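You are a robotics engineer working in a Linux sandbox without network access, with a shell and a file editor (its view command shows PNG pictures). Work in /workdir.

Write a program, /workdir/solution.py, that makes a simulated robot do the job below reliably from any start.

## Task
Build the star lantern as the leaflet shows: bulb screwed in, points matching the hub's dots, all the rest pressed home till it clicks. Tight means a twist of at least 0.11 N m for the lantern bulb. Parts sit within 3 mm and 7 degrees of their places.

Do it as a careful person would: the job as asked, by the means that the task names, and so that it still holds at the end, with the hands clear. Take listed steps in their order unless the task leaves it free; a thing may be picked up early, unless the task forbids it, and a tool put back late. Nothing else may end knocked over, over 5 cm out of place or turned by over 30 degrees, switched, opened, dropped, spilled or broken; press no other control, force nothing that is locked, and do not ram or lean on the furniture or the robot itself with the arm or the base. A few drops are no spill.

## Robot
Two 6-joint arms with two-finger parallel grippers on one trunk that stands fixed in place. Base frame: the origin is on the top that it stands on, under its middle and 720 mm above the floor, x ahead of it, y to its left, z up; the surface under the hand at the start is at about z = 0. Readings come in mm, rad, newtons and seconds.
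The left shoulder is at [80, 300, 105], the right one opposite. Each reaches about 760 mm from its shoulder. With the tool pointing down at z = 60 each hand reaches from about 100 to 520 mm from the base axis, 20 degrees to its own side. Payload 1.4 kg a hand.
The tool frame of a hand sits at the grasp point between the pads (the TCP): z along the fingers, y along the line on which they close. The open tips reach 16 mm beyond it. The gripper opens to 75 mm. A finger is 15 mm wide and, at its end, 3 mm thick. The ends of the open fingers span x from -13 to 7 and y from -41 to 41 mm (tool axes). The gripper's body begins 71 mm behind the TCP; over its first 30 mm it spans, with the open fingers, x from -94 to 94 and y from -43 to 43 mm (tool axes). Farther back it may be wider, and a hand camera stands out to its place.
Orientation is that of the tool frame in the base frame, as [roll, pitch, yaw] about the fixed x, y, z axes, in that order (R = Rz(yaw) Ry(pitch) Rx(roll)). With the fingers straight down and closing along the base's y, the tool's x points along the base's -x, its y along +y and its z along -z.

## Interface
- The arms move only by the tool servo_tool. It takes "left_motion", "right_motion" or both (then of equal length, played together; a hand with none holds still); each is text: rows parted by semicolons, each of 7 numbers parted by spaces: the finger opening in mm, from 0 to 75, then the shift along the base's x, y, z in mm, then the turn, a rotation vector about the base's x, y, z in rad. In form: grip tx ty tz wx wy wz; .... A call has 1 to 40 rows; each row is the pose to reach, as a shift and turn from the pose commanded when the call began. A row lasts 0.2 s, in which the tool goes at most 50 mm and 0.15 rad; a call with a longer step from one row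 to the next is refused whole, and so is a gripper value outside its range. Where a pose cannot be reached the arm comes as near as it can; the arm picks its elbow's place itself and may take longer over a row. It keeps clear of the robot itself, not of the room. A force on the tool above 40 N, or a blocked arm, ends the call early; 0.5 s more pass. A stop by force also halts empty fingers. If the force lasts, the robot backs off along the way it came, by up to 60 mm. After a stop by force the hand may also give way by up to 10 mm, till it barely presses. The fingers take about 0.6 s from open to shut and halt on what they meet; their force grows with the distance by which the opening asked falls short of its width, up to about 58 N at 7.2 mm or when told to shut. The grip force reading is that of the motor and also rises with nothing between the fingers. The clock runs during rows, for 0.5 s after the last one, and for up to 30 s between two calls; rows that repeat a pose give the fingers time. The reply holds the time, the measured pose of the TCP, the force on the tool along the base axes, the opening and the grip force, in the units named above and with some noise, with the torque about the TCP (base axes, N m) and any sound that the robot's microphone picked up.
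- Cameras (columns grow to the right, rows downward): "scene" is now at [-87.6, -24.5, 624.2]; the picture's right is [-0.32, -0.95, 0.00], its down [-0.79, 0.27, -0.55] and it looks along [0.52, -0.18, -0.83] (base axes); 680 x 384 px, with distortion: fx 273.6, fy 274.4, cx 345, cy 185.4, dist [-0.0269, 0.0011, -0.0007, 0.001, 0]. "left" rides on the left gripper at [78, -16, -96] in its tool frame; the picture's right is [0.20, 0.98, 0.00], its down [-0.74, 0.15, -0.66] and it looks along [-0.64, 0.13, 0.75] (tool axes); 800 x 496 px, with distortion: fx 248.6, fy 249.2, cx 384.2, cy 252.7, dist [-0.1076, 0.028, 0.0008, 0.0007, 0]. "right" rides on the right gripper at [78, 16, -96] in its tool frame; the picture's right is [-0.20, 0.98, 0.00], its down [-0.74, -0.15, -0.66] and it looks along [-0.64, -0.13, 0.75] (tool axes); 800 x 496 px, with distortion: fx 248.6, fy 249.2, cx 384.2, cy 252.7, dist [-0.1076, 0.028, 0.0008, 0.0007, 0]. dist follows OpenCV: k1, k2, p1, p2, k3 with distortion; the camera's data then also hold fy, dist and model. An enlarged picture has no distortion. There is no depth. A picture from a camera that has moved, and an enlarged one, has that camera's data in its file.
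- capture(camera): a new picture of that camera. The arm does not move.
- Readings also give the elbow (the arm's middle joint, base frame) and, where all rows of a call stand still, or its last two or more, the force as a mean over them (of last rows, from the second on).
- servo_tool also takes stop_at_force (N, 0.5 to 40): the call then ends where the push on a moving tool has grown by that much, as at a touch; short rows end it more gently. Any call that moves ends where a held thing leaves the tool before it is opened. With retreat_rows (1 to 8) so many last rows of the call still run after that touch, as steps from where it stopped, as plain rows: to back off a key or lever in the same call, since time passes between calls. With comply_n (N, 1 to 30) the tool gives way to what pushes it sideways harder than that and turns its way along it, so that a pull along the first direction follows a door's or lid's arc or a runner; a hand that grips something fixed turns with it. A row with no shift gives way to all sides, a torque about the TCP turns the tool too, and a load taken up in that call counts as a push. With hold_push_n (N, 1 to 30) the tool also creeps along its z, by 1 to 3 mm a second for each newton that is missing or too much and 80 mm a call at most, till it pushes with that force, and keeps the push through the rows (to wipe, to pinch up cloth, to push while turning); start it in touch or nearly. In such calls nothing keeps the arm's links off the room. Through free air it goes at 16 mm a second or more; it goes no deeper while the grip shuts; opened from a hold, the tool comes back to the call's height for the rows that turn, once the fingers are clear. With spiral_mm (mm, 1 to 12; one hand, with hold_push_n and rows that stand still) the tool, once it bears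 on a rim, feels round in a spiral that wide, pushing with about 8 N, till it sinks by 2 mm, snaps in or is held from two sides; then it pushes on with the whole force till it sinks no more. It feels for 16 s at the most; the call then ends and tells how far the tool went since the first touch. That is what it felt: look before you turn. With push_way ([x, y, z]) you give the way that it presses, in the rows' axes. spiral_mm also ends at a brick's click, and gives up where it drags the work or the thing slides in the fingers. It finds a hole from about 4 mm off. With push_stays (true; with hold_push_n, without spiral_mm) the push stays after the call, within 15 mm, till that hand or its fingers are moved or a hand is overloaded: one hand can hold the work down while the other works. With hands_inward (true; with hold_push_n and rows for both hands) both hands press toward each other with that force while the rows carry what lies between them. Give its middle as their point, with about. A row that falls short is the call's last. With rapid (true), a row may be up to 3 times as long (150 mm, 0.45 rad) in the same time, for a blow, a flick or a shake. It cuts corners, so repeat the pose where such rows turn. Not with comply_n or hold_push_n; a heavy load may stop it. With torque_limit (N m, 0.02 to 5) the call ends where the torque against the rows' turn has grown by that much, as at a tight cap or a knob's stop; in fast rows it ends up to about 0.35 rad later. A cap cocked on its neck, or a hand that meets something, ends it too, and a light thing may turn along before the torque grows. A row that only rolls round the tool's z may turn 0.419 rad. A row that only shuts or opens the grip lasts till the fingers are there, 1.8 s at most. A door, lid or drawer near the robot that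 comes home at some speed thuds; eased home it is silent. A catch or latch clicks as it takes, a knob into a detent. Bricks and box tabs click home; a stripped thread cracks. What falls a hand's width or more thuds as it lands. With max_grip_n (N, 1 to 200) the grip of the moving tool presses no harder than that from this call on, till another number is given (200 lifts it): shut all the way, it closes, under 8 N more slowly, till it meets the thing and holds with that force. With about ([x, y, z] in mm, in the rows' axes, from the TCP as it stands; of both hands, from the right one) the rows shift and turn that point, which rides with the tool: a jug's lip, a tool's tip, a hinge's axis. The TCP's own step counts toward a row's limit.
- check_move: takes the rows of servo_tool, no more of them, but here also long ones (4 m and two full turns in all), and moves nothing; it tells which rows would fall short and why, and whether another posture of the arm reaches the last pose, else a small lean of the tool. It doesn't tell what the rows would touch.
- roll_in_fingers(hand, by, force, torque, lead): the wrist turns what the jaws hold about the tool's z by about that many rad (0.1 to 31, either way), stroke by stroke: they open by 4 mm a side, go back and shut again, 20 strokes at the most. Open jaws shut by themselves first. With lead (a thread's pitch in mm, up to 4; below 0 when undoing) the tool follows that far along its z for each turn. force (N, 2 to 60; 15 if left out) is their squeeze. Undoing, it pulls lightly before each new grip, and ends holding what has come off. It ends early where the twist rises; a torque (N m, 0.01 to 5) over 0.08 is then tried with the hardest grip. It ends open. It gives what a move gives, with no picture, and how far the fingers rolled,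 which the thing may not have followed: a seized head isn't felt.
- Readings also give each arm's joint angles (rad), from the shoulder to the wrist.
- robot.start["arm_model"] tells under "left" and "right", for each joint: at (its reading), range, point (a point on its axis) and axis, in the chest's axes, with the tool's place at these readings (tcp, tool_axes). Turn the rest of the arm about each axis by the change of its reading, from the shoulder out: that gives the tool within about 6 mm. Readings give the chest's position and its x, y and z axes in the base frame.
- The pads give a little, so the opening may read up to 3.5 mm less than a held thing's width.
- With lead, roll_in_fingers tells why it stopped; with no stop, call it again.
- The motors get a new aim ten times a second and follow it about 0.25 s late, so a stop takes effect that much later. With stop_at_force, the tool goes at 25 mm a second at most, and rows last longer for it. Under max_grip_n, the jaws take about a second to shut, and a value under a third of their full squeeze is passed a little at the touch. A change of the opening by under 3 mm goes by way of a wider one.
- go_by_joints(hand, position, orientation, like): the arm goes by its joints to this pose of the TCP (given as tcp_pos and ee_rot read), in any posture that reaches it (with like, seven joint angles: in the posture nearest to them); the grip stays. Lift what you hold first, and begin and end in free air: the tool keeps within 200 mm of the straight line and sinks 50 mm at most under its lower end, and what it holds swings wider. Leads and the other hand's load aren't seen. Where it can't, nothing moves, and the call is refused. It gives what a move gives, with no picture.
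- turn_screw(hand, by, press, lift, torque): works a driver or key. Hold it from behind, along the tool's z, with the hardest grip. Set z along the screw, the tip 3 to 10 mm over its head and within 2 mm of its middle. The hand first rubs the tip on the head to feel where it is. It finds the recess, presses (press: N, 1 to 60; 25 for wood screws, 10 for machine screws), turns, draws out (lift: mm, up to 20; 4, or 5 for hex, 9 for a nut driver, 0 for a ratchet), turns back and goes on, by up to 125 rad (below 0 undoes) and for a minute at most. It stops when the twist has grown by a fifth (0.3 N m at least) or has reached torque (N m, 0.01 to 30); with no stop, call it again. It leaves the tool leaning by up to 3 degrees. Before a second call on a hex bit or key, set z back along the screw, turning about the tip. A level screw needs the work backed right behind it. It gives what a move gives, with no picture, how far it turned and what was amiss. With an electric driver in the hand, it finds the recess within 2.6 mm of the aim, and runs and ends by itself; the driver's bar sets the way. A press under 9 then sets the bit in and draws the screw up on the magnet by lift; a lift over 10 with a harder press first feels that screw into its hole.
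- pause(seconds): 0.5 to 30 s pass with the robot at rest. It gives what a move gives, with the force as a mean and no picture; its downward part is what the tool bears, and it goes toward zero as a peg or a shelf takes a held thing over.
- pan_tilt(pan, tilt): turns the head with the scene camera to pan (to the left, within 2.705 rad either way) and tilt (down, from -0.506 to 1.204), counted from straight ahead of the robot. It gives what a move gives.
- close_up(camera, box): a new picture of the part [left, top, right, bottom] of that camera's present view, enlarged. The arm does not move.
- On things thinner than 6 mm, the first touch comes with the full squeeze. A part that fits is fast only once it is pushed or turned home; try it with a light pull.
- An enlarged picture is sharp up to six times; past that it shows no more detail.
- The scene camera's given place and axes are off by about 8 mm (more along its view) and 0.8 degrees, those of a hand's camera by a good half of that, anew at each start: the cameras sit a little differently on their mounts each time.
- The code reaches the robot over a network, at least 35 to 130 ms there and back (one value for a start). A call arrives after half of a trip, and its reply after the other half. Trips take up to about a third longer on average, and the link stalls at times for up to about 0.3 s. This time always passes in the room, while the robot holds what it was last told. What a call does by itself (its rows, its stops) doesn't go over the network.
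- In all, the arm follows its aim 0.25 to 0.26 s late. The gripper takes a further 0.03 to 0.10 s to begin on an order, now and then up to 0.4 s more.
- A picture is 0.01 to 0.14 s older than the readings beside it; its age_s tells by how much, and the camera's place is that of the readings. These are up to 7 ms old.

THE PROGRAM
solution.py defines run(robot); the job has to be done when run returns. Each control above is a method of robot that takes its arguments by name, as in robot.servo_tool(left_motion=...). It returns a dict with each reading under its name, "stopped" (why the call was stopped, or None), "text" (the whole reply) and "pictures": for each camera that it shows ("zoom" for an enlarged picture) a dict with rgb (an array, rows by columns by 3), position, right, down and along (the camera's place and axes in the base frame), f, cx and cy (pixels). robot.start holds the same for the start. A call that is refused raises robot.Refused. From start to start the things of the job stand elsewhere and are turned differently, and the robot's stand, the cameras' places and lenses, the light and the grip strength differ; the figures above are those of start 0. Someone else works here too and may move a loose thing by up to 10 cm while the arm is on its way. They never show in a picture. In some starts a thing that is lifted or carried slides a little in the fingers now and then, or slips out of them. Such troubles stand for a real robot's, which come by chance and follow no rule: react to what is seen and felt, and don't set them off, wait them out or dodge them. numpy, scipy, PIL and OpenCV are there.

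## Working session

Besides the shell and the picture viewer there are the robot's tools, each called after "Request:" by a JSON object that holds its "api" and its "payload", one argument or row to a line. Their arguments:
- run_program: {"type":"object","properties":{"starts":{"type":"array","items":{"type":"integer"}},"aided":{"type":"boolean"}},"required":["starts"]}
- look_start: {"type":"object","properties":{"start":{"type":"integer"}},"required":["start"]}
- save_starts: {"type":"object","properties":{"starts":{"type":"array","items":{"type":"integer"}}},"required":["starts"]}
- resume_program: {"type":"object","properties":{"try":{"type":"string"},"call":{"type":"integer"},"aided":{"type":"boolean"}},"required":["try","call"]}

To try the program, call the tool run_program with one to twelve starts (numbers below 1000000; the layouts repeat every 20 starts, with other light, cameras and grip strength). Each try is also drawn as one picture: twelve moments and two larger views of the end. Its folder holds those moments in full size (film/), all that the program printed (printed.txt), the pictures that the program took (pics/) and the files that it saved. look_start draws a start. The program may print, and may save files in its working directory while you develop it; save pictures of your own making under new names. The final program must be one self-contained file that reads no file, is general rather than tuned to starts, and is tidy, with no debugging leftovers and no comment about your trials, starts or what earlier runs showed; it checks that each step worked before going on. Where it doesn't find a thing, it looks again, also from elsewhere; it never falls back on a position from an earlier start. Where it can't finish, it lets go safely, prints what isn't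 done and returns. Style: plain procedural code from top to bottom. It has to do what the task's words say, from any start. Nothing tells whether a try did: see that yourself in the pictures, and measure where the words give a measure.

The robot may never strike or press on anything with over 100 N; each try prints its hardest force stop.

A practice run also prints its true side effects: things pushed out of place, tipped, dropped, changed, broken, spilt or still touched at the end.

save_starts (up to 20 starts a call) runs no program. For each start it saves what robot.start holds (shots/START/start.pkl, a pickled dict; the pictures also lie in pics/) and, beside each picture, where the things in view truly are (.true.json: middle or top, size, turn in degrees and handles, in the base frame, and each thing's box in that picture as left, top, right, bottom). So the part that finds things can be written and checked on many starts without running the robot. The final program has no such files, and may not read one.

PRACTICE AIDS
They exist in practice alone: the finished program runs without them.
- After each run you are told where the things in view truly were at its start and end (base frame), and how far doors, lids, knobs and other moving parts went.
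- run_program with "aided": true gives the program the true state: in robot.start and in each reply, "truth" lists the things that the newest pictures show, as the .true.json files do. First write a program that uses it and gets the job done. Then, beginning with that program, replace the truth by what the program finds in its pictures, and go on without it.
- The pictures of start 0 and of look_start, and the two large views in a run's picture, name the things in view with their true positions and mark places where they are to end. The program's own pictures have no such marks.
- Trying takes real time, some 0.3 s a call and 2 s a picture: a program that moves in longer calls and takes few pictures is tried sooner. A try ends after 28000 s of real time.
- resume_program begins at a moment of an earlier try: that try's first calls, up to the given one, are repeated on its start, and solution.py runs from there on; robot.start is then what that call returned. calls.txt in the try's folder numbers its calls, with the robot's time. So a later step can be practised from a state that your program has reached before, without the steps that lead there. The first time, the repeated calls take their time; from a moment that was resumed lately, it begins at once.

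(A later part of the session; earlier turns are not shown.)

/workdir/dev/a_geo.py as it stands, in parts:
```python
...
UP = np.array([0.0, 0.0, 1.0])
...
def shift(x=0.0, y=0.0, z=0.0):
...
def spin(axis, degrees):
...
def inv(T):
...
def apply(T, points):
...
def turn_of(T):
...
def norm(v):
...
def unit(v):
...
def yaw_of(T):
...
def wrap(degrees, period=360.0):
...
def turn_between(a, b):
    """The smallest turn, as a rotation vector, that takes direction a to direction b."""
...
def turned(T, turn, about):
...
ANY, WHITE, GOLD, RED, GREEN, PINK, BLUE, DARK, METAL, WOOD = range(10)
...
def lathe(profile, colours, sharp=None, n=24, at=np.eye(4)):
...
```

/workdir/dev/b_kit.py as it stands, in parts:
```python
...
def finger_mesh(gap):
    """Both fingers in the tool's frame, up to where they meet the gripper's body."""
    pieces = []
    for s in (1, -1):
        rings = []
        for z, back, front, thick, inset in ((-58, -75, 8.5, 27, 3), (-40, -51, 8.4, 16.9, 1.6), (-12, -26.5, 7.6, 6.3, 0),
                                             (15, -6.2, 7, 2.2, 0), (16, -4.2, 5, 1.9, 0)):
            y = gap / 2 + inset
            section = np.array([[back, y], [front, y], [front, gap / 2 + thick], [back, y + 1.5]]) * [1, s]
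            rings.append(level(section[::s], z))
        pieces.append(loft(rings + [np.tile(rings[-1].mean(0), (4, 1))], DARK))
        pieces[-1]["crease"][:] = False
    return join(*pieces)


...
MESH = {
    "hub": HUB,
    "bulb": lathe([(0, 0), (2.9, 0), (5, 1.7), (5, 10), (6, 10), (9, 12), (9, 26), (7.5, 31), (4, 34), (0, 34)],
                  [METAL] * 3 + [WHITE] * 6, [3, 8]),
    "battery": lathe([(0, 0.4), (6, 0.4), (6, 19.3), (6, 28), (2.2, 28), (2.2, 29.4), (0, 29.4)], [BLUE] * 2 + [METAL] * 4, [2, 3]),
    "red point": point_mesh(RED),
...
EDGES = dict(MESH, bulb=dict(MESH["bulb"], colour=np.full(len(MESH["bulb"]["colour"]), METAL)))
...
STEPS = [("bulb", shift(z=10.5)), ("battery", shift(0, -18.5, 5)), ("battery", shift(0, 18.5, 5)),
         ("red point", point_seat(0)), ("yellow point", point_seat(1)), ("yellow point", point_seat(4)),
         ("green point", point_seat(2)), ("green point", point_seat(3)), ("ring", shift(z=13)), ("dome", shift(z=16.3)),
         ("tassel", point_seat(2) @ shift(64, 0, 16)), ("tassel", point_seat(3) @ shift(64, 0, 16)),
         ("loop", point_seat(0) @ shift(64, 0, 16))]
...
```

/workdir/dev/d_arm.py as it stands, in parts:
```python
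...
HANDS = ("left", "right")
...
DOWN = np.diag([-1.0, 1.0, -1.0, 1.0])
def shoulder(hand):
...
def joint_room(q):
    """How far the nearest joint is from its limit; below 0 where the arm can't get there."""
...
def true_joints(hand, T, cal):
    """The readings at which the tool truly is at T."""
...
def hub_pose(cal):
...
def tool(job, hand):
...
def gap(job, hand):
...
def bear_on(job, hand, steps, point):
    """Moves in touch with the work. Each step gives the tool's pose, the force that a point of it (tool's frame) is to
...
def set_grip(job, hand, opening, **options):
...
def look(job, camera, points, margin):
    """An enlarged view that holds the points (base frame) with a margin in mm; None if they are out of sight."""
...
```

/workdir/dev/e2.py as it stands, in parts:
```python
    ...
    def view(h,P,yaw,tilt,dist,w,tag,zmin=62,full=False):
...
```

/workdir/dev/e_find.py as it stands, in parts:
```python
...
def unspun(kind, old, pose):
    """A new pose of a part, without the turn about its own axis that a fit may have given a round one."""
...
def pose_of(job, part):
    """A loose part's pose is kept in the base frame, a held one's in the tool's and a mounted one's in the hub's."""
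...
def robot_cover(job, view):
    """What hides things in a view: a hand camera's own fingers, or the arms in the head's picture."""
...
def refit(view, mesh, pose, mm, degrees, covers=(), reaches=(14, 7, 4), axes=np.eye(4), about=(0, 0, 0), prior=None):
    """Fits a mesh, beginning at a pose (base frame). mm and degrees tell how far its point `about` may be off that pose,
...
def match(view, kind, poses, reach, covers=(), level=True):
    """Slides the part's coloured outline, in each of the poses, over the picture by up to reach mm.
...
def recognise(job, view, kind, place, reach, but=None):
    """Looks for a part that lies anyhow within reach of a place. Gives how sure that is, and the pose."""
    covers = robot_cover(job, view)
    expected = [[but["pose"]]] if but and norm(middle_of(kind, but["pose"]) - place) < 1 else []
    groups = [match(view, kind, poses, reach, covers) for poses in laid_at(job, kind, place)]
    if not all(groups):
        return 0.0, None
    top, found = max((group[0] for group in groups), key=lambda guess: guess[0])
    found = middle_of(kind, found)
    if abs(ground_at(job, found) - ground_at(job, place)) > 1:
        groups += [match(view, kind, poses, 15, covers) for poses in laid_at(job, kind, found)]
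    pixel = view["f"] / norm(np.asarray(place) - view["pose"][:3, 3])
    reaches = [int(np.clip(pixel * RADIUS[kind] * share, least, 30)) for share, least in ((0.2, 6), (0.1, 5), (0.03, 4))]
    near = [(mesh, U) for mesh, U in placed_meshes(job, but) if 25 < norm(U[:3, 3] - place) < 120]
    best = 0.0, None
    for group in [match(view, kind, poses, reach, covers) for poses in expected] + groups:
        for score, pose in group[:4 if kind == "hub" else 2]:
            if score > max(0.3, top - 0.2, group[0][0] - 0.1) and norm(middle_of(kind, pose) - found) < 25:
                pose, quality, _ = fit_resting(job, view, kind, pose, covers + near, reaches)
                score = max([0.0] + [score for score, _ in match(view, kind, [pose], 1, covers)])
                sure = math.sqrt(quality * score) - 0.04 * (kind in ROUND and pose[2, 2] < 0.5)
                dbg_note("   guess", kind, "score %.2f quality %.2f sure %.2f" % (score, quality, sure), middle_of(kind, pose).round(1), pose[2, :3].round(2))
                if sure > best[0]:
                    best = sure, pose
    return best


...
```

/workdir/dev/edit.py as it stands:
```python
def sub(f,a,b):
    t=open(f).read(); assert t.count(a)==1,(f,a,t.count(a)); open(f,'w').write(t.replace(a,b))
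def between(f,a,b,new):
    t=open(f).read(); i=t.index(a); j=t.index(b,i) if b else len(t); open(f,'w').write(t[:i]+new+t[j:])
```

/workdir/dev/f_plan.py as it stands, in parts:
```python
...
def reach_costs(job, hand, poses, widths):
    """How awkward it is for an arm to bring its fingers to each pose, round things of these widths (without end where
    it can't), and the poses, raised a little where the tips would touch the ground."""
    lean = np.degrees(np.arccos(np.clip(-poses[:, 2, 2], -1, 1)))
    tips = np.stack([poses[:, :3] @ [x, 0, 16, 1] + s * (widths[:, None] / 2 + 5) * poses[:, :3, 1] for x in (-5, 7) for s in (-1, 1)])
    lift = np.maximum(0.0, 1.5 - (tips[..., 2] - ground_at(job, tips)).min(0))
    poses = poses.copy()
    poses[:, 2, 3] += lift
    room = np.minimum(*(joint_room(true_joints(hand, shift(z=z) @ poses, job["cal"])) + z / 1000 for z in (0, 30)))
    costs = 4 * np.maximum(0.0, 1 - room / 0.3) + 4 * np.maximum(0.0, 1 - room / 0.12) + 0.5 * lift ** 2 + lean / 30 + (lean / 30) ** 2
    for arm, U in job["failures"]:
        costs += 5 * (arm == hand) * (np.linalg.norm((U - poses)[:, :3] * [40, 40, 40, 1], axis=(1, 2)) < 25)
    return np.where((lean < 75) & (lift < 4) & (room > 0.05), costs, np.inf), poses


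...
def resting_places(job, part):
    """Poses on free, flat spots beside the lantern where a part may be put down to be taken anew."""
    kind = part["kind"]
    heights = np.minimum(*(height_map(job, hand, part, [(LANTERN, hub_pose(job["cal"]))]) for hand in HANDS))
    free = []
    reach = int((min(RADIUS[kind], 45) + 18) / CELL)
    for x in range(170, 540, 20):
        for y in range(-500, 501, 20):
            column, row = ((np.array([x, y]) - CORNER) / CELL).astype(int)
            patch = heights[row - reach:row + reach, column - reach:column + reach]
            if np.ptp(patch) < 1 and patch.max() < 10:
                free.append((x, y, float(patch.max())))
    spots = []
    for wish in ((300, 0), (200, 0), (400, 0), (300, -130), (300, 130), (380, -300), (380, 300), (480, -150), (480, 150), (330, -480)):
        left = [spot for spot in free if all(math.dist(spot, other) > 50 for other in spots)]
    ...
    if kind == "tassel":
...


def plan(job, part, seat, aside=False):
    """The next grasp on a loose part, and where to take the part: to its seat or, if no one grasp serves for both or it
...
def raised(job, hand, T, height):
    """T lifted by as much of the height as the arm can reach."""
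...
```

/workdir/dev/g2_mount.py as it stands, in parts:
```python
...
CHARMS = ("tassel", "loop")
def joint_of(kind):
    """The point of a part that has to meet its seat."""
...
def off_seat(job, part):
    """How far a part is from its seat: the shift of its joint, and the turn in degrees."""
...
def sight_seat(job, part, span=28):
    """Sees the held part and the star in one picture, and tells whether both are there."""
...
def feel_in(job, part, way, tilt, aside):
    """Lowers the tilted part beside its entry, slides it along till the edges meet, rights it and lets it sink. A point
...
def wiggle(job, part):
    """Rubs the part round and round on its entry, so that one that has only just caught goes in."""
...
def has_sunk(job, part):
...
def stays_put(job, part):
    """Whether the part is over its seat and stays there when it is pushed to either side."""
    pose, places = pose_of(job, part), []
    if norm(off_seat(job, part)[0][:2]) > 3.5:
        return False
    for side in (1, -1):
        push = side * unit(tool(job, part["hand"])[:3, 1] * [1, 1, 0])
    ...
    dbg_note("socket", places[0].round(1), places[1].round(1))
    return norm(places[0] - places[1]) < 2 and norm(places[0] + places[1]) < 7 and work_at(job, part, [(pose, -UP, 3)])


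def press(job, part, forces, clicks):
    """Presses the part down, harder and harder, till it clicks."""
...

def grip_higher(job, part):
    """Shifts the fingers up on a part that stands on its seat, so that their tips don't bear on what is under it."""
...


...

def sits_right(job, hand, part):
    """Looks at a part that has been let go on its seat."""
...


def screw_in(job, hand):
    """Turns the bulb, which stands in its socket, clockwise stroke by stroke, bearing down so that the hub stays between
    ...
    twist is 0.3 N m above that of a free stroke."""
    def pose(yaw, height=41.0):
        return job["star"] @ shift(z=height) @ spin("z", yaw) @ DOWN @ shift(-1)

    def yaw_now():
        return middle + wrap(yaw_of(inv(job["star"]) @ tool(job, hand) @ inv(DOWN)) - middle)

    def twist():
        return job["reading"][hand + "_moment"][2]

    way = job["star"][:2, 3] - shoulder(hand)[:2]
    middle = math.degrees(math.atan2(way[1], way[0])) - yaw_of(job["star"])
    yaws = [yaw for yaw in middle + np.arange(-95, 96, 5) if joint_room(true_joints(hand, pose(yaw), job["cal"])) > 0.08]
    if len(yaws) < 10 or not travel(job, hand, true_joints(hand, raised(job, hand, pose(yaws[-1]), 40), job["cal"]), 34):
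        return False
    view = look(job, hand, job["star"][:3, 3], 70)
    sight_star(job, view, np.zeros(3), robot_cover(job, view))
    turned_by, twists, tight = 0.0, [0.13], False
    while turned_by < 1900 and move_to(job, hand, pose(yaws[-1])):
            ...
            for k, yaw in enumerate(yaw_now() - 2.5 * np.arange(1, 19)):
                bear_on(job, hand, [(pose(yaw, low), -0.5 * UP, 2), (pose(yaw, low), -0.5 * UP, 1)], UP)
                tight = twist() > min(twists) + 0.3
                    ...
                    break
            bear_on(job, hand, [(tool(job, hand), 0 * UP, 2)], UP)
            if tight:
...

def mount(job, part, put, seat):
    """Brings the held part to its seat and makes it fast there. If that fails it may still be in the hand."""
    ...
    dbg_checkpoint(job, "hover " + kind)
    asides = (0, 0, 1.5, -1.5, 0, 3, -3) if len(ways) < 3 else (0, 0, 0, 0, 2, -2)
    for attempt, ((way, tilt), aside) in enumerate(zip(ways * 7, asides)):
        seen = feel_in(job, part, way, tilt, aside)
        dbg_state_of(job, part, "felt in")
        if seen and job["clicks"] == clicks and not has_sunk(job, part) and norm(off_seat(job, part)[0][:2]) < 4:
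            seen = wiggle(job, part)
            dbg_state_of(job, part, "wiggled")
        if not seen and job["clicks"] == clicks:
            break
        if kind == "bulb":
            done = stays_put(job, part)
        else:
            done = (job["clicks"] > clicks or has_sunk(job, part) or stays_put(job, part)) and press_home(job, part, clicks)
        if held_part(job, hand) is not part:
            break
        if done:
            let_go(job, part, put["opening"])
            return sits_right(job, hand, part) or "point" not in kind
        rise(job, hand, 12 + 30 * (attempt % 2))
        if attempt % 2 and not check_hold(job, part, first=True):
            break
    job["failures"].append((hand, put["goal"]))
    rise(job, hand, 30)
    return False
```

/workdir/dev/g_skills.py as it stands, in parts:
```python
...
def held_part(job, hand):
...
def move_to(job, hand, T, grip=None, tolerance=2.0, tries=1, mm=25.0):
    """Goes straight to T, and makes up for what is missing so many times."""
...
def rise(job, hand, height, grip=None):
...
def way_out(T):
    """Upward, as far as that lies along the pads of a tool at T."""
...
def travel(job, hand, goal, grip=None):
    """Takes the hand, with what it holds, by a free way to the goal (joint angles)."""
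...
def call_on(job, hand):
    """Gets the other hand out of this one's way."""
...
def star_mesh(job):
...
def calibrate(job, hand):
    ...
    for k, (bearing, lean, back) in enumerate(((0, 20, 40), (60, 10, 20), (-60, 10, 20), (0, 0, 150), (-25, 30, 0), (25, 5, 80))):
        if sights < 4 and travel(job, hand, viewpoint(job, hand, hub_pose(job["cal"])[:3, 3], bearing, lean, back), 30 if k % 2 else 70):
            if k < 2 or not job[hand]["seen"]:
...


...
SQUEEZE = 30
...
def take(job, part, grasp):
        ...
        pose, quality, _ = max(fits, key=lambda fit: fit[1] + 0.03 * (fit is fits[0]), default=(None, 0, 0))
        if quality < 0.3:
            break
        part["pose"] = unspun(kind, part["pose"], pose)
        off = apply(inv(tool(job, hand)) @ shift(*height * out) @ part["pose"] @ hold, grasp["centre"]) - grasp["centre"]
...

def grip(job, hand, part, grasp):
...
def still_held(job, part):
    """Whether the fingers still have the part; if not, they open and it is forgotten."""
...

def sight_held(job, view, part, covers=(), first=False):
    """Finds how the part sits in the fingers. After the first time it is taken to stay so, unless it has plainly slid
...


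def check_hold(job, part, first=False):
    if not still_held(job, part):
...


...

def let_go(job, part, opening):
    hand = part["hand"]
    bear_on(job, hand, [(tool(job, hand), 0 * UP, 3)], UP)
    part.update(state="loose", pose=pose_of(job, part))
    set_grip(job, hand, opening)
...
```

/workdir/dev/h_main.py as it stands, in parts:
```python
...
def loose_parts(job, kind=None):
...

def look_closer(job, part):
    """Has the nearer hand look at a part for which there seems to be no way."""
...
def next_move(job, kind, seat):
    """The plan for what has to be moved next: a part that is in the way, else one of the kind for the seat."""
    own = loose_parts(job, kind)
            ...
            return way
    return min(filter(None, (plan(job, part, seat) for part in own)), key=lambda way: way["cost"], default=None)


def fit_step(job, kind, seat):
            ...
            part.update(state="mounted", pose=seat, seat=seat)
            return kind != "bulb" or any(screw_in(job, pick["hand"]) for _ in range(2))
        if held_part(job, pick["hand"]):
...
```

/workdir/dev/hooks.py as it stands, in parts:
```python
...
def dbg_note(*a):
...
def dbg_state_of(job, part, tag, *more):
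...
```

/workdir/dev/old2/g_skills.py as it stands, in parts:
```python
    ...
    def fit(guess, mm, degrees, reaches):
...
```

```bash
cd /workdir/dev; ./r <<'EOF'
from edit import *
sub('b_kit.py','''lathe([(0, 0), (2.9, 0), (5, 1.7), (5, 10), (6, 10), (9, 12), (9, 26), (7.5, 31), (4, 34), (0, 34)],''','''lathe([(0, 0), (2.9, 0), (5, 1.7), (5, 10), (6, 10), (9, 11.8), (9, 25.9), (7.5, 31), (4, 34), (0, 34)],''')
sub('b_kit.py','''    "battery": lathe([(0, 0.4), (6, 0.4), (6, 19.3), (6, 28), (2.2, 28), (2.2, 29.4), (0, 29.4)], [BLUE] * 2 + [METAL] * 4, [2, 3]),''',
'''    "battery": lathe([(0, 0), (5.5, 0), (6, 0.6), (6, 19.6), (6, 27.65), (5.5, 28.3), (2.2, 28.3), (2.2, 29.5), (0, 29.5)],
                     [BLUE] * 3 + [METAL] * 5, [3, 4, 5]),''')
sub('b_kit.py','''            y = gap / 2 + inset
            section = np.array([[back, y], [front, y], [front, gap / 2 + thick], [back, y + 1.5]]) * [1, s]''',
'''            section = (np.array([[back, inset], [front, inset], [front, thick], [back, inset + 1.5]]) + [0, gap / 2 + 0.2]) * [1, s]''')
sub('g_skills.py',''', bearing, lean, back), 30 if k % 2 else 70):''',''', bearing, lean, back), 70):''')
sub('e_find.py','''    for group in [match(view, kind, poses, reach, covers) for poses in expected] + groups:
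''','''    if kind == "battery":  # its colour alone doesn't tell which way it points
        groups.append([(score, pose @ shift(z=20) @ spin("x", 180)) for score, pose in groups[-1]])
    for group in [match(view, kind, poses, reach, covers) for poses in expected] + groups:
''')
sub('g_skills.py','''        if quality < 0.3:
            break
        part["pose"] = unspun''','''        if quality < (0.5 if kind == "battery" else 0.3):
            break
        part["pose"] = unspun''')
between('g_skills.py','def sight_held(','def check_hold(','''def centred(view, T, part, pose, share):
    """A held part's pose, moved along the line of sight by a share of the way to where it is midway between the pads."""
    at = apply(pose, part["centre"])
    ray = unit(at - view["pose"][:3, 3])
    way = np.clip(-apply(inv(T), at)[1] / (ray @ T[:3, 1]), -7, 7)
    return shift(*ray * way * share * (0.3 if part["kind"] == "tassel" else 1)) @ pose


def sight_held(job, view, part, covers=(), first=False):
    """Finds how the part sits in the fingers. After the first time it is taken to stay so, unless it has plainly slid
    down between the pads or swung about them."""
    kind, T = part["kind"], tool(job, part["hand"])
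    mesh = EDGES[kind]
    pose = old = T @ part["pose"]
    at = apply(old, part["centre"])
    covers = robot_cover(job, view) + list(covers)
    ray = unit(at - view["pose"][:3, 3])
    if first:
        for share in (0.8, 0.5):
            pose, quality, _ = refit(view, mesh, pose, (1.5, 0.6, 1.2), (1.2, 4, 1.2), covers, (20, 10, 5), T, part["centre"], old)
            pose = centred(view, T, part, pose, share)
    else:
        quality = refit(view, mesh, old, 0.15, 0.2, covers, (4,), T, part["centre"])[1]
    if first or quality < 0.8 * part["quality"]:
        axes = turned(T, turn_between(T[:3, 2], -way_out(T)), at)
        guesses = [turned(old, T[:3, 1] * a, at) for a in np.radians([0, -8, 8, -16, 16, -28, 28])]
        kept, least = pose, quality + (0.03 if first else 0.1)
        nudged = [shift(*step * view["pose"][:3, 1]) @ turned(old, T[:3, 1] * a, at) for step, a in ((0, 0), (-2, 0), (2, 0), (1.5, 0.1), (-1.5, -0.1))]
        for guess in nudged + [guess for _, guess in match(view, kind, guesses, 15, covers, level=False)[:4]]:
            prior = shift(*(at - apply(guess, part["centre"]))) @ guess
            slid, better, _ = refit(view, mesh, guess, (1, 0.5, 4), (1.2, 6, 1.2), covers, (24, 12, 6, 4), axes, part["centre"], prior)
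            plain = np.linalg.norm(np.cross(apply(slid, mesh["points"]) - apply(kept, mesh["points"]), ray), axis=1).max() > 1.3
            if plain and better > least:
                pose, quality, least = centred(view, T, part, slid, 0.6), better, better
    change = inv(T) @ pose @ inv(part["pose"])
    dbg_note("held", kind, "%.2f" % quality, (apply(change, apply(inv(T), at)) - apply(inv(T), at)).round(1), np.degrees(turn_of(change)).round(1))
    part.update(pose=inv(T) @ unspun(kind, old, pose), quality=quality if first else part["quality"])


''')
sub('f_plan.py','''    for arm, U in job["failures"]:''','''    off_base = np.linalg.norm(poses[:, :3] @ [-30, 0, -63, 1] - shoulder(hand) + 42 * np.array([1, 0, 1]), axis=1) - 177
    costs += 10 * np.maximum(0.0, 1 - off_base / 25) ** 2
    for arm, U in job["failures"]:''')
sub('f_plan.py','''            if np.ptp(patch) < 1 and patch.max() < 10:''','''            if np.ptp(patch) < 1 and patch.max() < 10 and math.dist((x, abs(y)), shoulder("left")[:2]) > 180:''')
sub('h_main.py','''    return min(filter(None, (plan(job, part, seat) for part in own)), key=lambda way: way["cost"], default=None)
''','''    way = min(filter(None, (plan(job, part, seat) for part in own)), key=lambda way: way["cost"], default=None)
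    if way or not all(part.get("looks") for part in own):
        return way
    apart = [(min(distance(part, other) for part in own), other) for other in loose_parts(job) if other["kind"] != kind or len(own) > 1]
    neighbours = [other for mm, other in sorted(apart, key=lambda pair: pair[0]) if mm < 40]
    return next(filter(None, (plan(job, other, dict(STEPS)[other["kind"]], aside=True) for other in neighbours)), None)
''')
sub('h_main.py','''def look_closer(''','''def distance(part, other):
    """The gap between two loose parts."""
    a, b = [apply(one["pose"], MESH[one["kind"]]["points"]) for one in (part, other)]
    return math.inf if part is other else np.linalg.norm(a[:, None] - b, axis=2).min()


def look_closer(''')
sub('h_main.py','''"""The plan for what has to be moved next: a part that is in the way, else one of the kind for the seat."""''','''"""The plan for what has to be moved next: a part that is in the way, else one of the kind for the seat, else a
    neighbour that keeps the fingers from it."""''')
sub('h_main.py','''any(screw_in(job, pick["hand"]) for _ in range(2))''','''any(screw_in(job) for _ in range(3))''')
EOF
grep -n "def sub\|def between" -A3 edit.py | head
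```

```text
1:def sub(f,a,b):
2-    t=open(f).read(); assert t.count(a)==1,(f,a,t.count(a)); open(f,'w').write(t.replace(a,b))
3:def between(f,a,b,new):
4-    t=open(f).read(); i=t.index(a); j=t.index(b,i) if b else len(t); open(f,'w').write(t[:i]+new+t[j:])
```

```bash
cd /workdir/dev; ./r <<'EOF'
from edit import *
sub('g2_mount.py','''def screw_in(job, hand):''','''def bulb_grip(job, yaw, height=41.0):
    return job["star"] @ shift(z=height) @ spin("z", yaw) @ DOWN @ shift(-1)


def bulb_yaws(job, hand):
    """The yaws at which a hand can grip the bulb in its socket."""
    x, y, _ = job["star"][:3, 3] - shoulder(hand)
    yaws = math.degrees(math.atan2(y, x)) - yaw_of(job["star"]) + np.arange(-95, 96, 5)
    return [yaw for yaw in yaws if joint_room(true_joints(hand, bulb_grip(job, yaw), job["cal"])) > 0.08]


def screw_in(job):''')
between('g2_mount.py','''    def pose(yaw, height=41.0):''','''    view = look(job, hand, job["star"][:3, 3], 70)''','''    def yaw_now():
        return np.mean(yaws) + wrap(yaw_of(inv(job["star"]) @ tool(job, hand) @ inv(DOWN)) - np.mean(yaws))

    def twist():
        return job["reading"][hand + "_moment"][2]

    job["star"] = job["anchor"] = hub_pose(job["cal"])
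    hand = max(HANDS, key=lambda arm: len(bulb_yaws(job, arm)) - norm(job["star"][:3, 3] - shoulder(arm)) / 100)
    yaws = bulb_yaws(job, hand)
    if len(yaws) < 8 or not call_on(job, hand):
        return False
    if not travel(job, hand, true_joints(hand, raised(job, hand, bulb_grip(job, yaws[-1]), 40), job["cal"]), 34):
        return False
''')
t=open('g2_mount.py').read(); i=t.index('def screw_in'); j=t.index('def mount(')
open('g2_mount.py','w').write(t[:i]+t[i:j].replace('(pose(yaw','(bulb_grip(job, yaw').replace(' pose(yaw',' bulb_grip(job, yaw')+t[j:])

sub('g2_mount.py','''    if norm(off_seat(job, part)[0][:2]) > 3.5:
        return False
    for side''','''    if norm(off_seat(job, part)[0][:2]) > 4.5:
        return False
    for side''')
sub('g2_mount.py','''norm(places[0] - places[1]) < 2 and norm(places[0] + places[1]) < 7 and''','''norm(places[0] - places[1]) < 2 and norm(places[0] + places[1]) < 9 and''')
between('g2_mount.py','def grip_higher(','def sits_right(','''def fingertips(part):
    """How high on a held part the fingers end."""
    return apply(inv(part["pose"]), [[-5, 0, 16], [7, 0, 16]])[:, 2].min()


def grip_higher(job, part, squeeze=SQUEEZE):
    """Shifts the fingers up on a part that stands on its seat, so that their tips don't bear on what is under it."""
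    hand = part["hand"]
    relax(job, hand)
    pose = pose_of(job, part)
    height = np.clip(5.5 - fingertips(part), 1.5, 4) if part["kind"] in CHARMS else 2.5
    set_grip(job, hand, part["width"] + 5)
    move_to(job, hand, shift(z=height) @ tool(job, hand), tolerance=1.0, mm=5.0)
    set_grip(job, hand, 0, max_grip_n=squeeze)
    part["pose"] = inv(tool(job, hand)) @ pose
    dbg_note("higher", round(height, 1), gap(job, hand))
    return still_held(job, part)


def press_home(job, part, clicks):
    if "point" in part["kind"]:
        press(job, part, (4,), clicks)
        return True
    if part["kind"] in CHARMS:
        return press(job, part, (3, 8), clicks) or (grip_higher(job, part) and press(job, part, (4, 9, 15), clicks))
    return press(job, part, (3, 7, 12, 17), clicks)


def comes_off(job, part):
    """Lifts the held part a little, and tells whether the star stays behind. If it doesn't, it is put down again."""
    hand, star = part["hand"], job["star"]
    about = apply(part["seat"], joint_of(part["kind"]))
    relax(job, hand)
    before = pose_of(job, part)
    rise(job, hand, 9)
    lift = (pose_of(job, part) - before)[:3, 3]
    view = look(job, hand, apply(star, about), 55)
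    covers = robot_cover(job, view) + [(MESH[part["kind"]], pose_of(job, part))]
    fits = [refit(view, star_mesh(job), shift(*lift * share) @ star, 3, (tilt, tilt, 1), covers, (24, 12, 6, 4), about=about)
            for share, tilt in ((0, 0.6), (0.5, 4), (1, 4))]
    pose, quality, _ = max(fits, key=lambda fit: fit[1] + 0.03 * (fit is fits[0]))
    dbg_note("LIFT", lift.round(1), [round(fit[1], 2) for fit in fits], (apply(pose, about) - apply(star, about)).round(1))
    if quality > 0.25 and (apply(pose, about) - apply(star, about))[2] < 3.5:
        return True
    bear_on(job, hand, [(before @ inv(part["pose"]), -UP, 6)], UP)
    wiggle(job, part)
    return False


def press_jammed(job, part, clicks):
    """Presses home a part that sticks in its seat, with a new and harder grip."""
    if part["kind"] == "bulb" or "point" in part["kind"]:
        return True
    return any(grip_higher(job, part, 50) and check_hold(job, part, first=True) and sight_seat(job, part) and
               press(job, part, (5, 10, 17, 26), clicks) for _ in range(2) if held_part(job, part["hand"]))


''')
between('g2_mount.py','''    asides = (0, 0, 1.5''',None,'''    asides = (0, 0, 1.5, -1.5, 0, 3, -3) if len(ways) < 3 else (0, 0, 0, 0, 2, -2)
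    lowest = fingertips(part) - 3.5
    for attempt, ((way, tilt), aside) in enumerate(zip(ways * 7, asides)):
        seen = feel_in(job, part, way, tilt, aside)
        dbg_state_of(job, part, "felt in")
        if seen and job["clicks"] == clicks and not has_sunk(job, part) and norm(off_seat(job, part)[0][:2]) < 4:
            seen = wiggle(job, part)
            dbg_state_of(job, part, "wiggled")
        if kind == "bulb":
            done = seen and stays_put(job, part)
        else:
            done = (job["clicks"] > clicks or seen and (has_sunk(job, part) or stays_put(job, part))) and press_home(job, part, clicks)
        stuck = held_part(job, hand) and not done and not comes_off(job, part)
        done = done or stuck and press_jammed(job, part, clicks)
        if not held_part(job, hand):
            break
        if done or stuck:
            let_go(job, part, put["opening"])
            return sits_right(job, hand, part) or done and "point" not in kind
        rise(job, hand, 3 + 30 * (attempt % 2))
        if not seen or fingertips(part) < lowest or attempt % 2 and not check_hold(job, part, first=True):
            break
    job["failures"].append((hand, put["goal"]))
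    rise(job, hand, 30)
    return False
''')
sub('g_skills.py','''def let_go(job, part, opening):
    hand = part["hand"]
    bear_on(job, hand, [(tool(job, hand), 0 * UP, 3)], UP)
''','''def relax(job, hand):
    """Stops pushing."""
    bear_on(job, hand, [(tool(job, hand), 0 * UP, 3)], UP)


def let_go(job, part, opening):
    hand = part["hand"]
    relax(job, hand)
''')
t=open('g2_mount.py').read().replace('bear_on(job, hand, [(tool(job, hand), 0 * UP, 2)], UP)','relax(job, hand)'); open('g2_mount.py','w').write(t)
EOF
sed -n '/^def screw_in/,/^def mount/p' g2_mount.py; cat t_plan.py | head -40
```

```text
def screw_in(job):
    """Turns the bulb, which stands in its socket, clockwise stroke by stroke, bearing down so that the hub stays between
    its pins. The strokes' grip is so light that it slips once the bulb is home; then a firm grip tightens it till the
    twist is 0.3 N m above that of a free stroke."""
    def yaw_now():
        return np.mean(yaws) + wrap(yaw_of(inv(job["star"]) @ tool(job, hand) @ inv(DOWN)) - np.mean(yaws))

    def twist():
        return job["reading"][hand + "_moment"][2]

    job["star"] = job["anchor"] = hub_pose(job["cal"])
    hand = max(HANDS, key=lambda arm: len(bulb_yaws(job, arm)) - norm(job["star"][:3, 3] - shoulder(arm)) / 100)
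    yaws = bulb_yaws(job, hand)
    if len(yaws) < 8 or not call_on(job, hand):
        return False
    if not travel(job, hand, true_joints(hand, raised(job, hand, bulb_grip(job, yaws[-1]), 40), job["cal"]), 34):
        return False
    view = look(job, hand, job["star"][:3, 3], 70)
    sight_star(job, view, np.zeros(3), robot_cover(job, view))
    turned_by, twists, tight = 0.0, [0.13], False
    while turned_by < 1900 and move_to(job, hand, bulb_grip(job, yaws[-1])):
        low = (inv(job["star"]) @ tool(job, hand))[2, 3] - 5.5
        if turned_by > 1050 or twists[-1] > min(twists) + 0.08:
            set_grip(job, hand, 0, max_grip_n=200)
            for k, yaw in enumerate(yaw_now() - 2.5 * np.arange(1, 19)):
                bear_on(job, hand, [(bulb_grip(job, yaw, low), -0.5 * UP, 2), (bulb_grip(job, yaw, low), -0.5 * UP, 1)], UP)
                tight = twist() > min(twists) + 0.3
                dbg_note("twist", tight, round(yaws[-1] - yaw_now(), 1), job["reading"][hand + "_moment"], tbulb())
                if tight or k > 5 and twist() < min(twists) + 0.06:
                    break
            relax(job, hand)
            if tight:
                break
            set_grip(job, hand, 26)
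        set_grip(job, hand, 0, max_grip_n=12)
        if abs(gap(job, hand) - 17.5) > 2.5:
            break
        first = yaw_now()
        stroke = np.linspace(first, yaws[0], 1 + math.ceil((first - yaws[0]) / 6.2))[1:]
        bear_on(job, hand, [(bulb_grip(job, yaw, low), -0.5 * UP, 1) for yaw in stroke], UP)
        turned_by += max(30.0, first - yaw_now())
        twists.append(float(np.clip(twist(), 0.05, 0.3)))
        dbg_note("turned", round(turned_by), gap(job, hand), job["reading"][hand + "_moment"], tbulb())
        relax(job, hand)
        set_grip(job, hand, 34)
        glide(job, hand, [true_joints(hand, bulb_grip(job, yaw), job["cal"]) for yaw in yaws if yaw > yaw_now()] or [joints(job, hand)])
    set_grip(job, hand, 34)
    rise(job, hand, 45)
    return tight


def mount(job, part, put, seat):
import time,builtins,sys,pickle
from f_plan import *
from truth import things
NAME={'red star point':'red point','yellow star point':'yellow point','green star point':'green point','lantern bulb':'bulb','short battery':'battery','locking ring':'ring','lantern dome':'dome','tassel':'tassel','hanging loop':'loop'}
def world(s,sign=1):
    L=things(s%20); b=np.array([t for t in L if t['name']=='hanging loop'][0]['centre'])+[109,330,0]
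    cal=np.zeros(41); cal[HUB_PLACE]=b[0]-2,b[1],0
    if s>=20:
        rng=np.random.default_rng(s); sign=rng.choice([-1,1])
        for h in HANDS: cal[OFFSET[h]]=np.radians(rng.normal(size=6)*[1,1.3,1.3,2,2,2])
    job=dict(cal=cal,parts=[],hub_found=True,failures=[],left={},right={})
    for t in L:
        if t['name'] in NAME:
            k=NAME[t['name']]; tilt=t['tilt']; A=spin('z',t['yaw']+90)
            if k=='tassel': A=A@spin('y',-5)@spin('x',sign*tilt*(tilt>8))
            elif tilt>60: A=A@spin('y',90)
            c=t['centre']; T=shift(c[0],c[1],0)@resting(k,A); T=shift(z=-height_over_ground(job,k,T))@T
            job['parts'].append(dict(kind=k,pose=T,state='loose',truth=t))
    for h in HANDS: job[h]['parking']=choose_parking(job,h)
    return job
def say(pl): return '%s%.0f%s'%(pl['pick']['hand'][0],pl['cost'],'' if pl['mounts'] else '*')
if __name__=='__main__':
  for s in map(int,sys.argv[1:]):
    job=world(s); t=time.time(); out=[]
    for kind,seat in STEPS:
        for p in job['parts']:
            if p['state']=='loose' and in_the_way(job,p,kind,seat):
                pl=plan(job,p,dict(STEPS)[p['kind']],True); out.append('ASIDE:%s:%s'%(p['kind'][:3],pl and say(pl)))
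                if pl: p['pose']=pl['put']['part']@pl['put']['hold']@inv(pl['pick']['hold'])
        c=[p for p in job['parts'] if p['kind']==kind and p['state']=='loose']
        if not c: out.append(kind[:3]+':?'); continue
        P=[(plan(job,p,seat),p) for p in c]; pl,p=min(P,key=lambda x:x[0]['cost'] if x[0] else 1e9)
        out.append('%s:%s'%(kind[:3],say(pl)+(str(pl['pick']['key'][1:]).replace(' ','') if kind=='tassel' else '') if pl else 'NONE'+str((p['truth']['centre'],p['truth']['yaw'],p['truth']['tilt']))))
        p.update(state='mounted',pose=seat)
    print(s,job['cal'][38:40],' '.join(out),'%.0fs'%(time.time()-t),flush=True)
```

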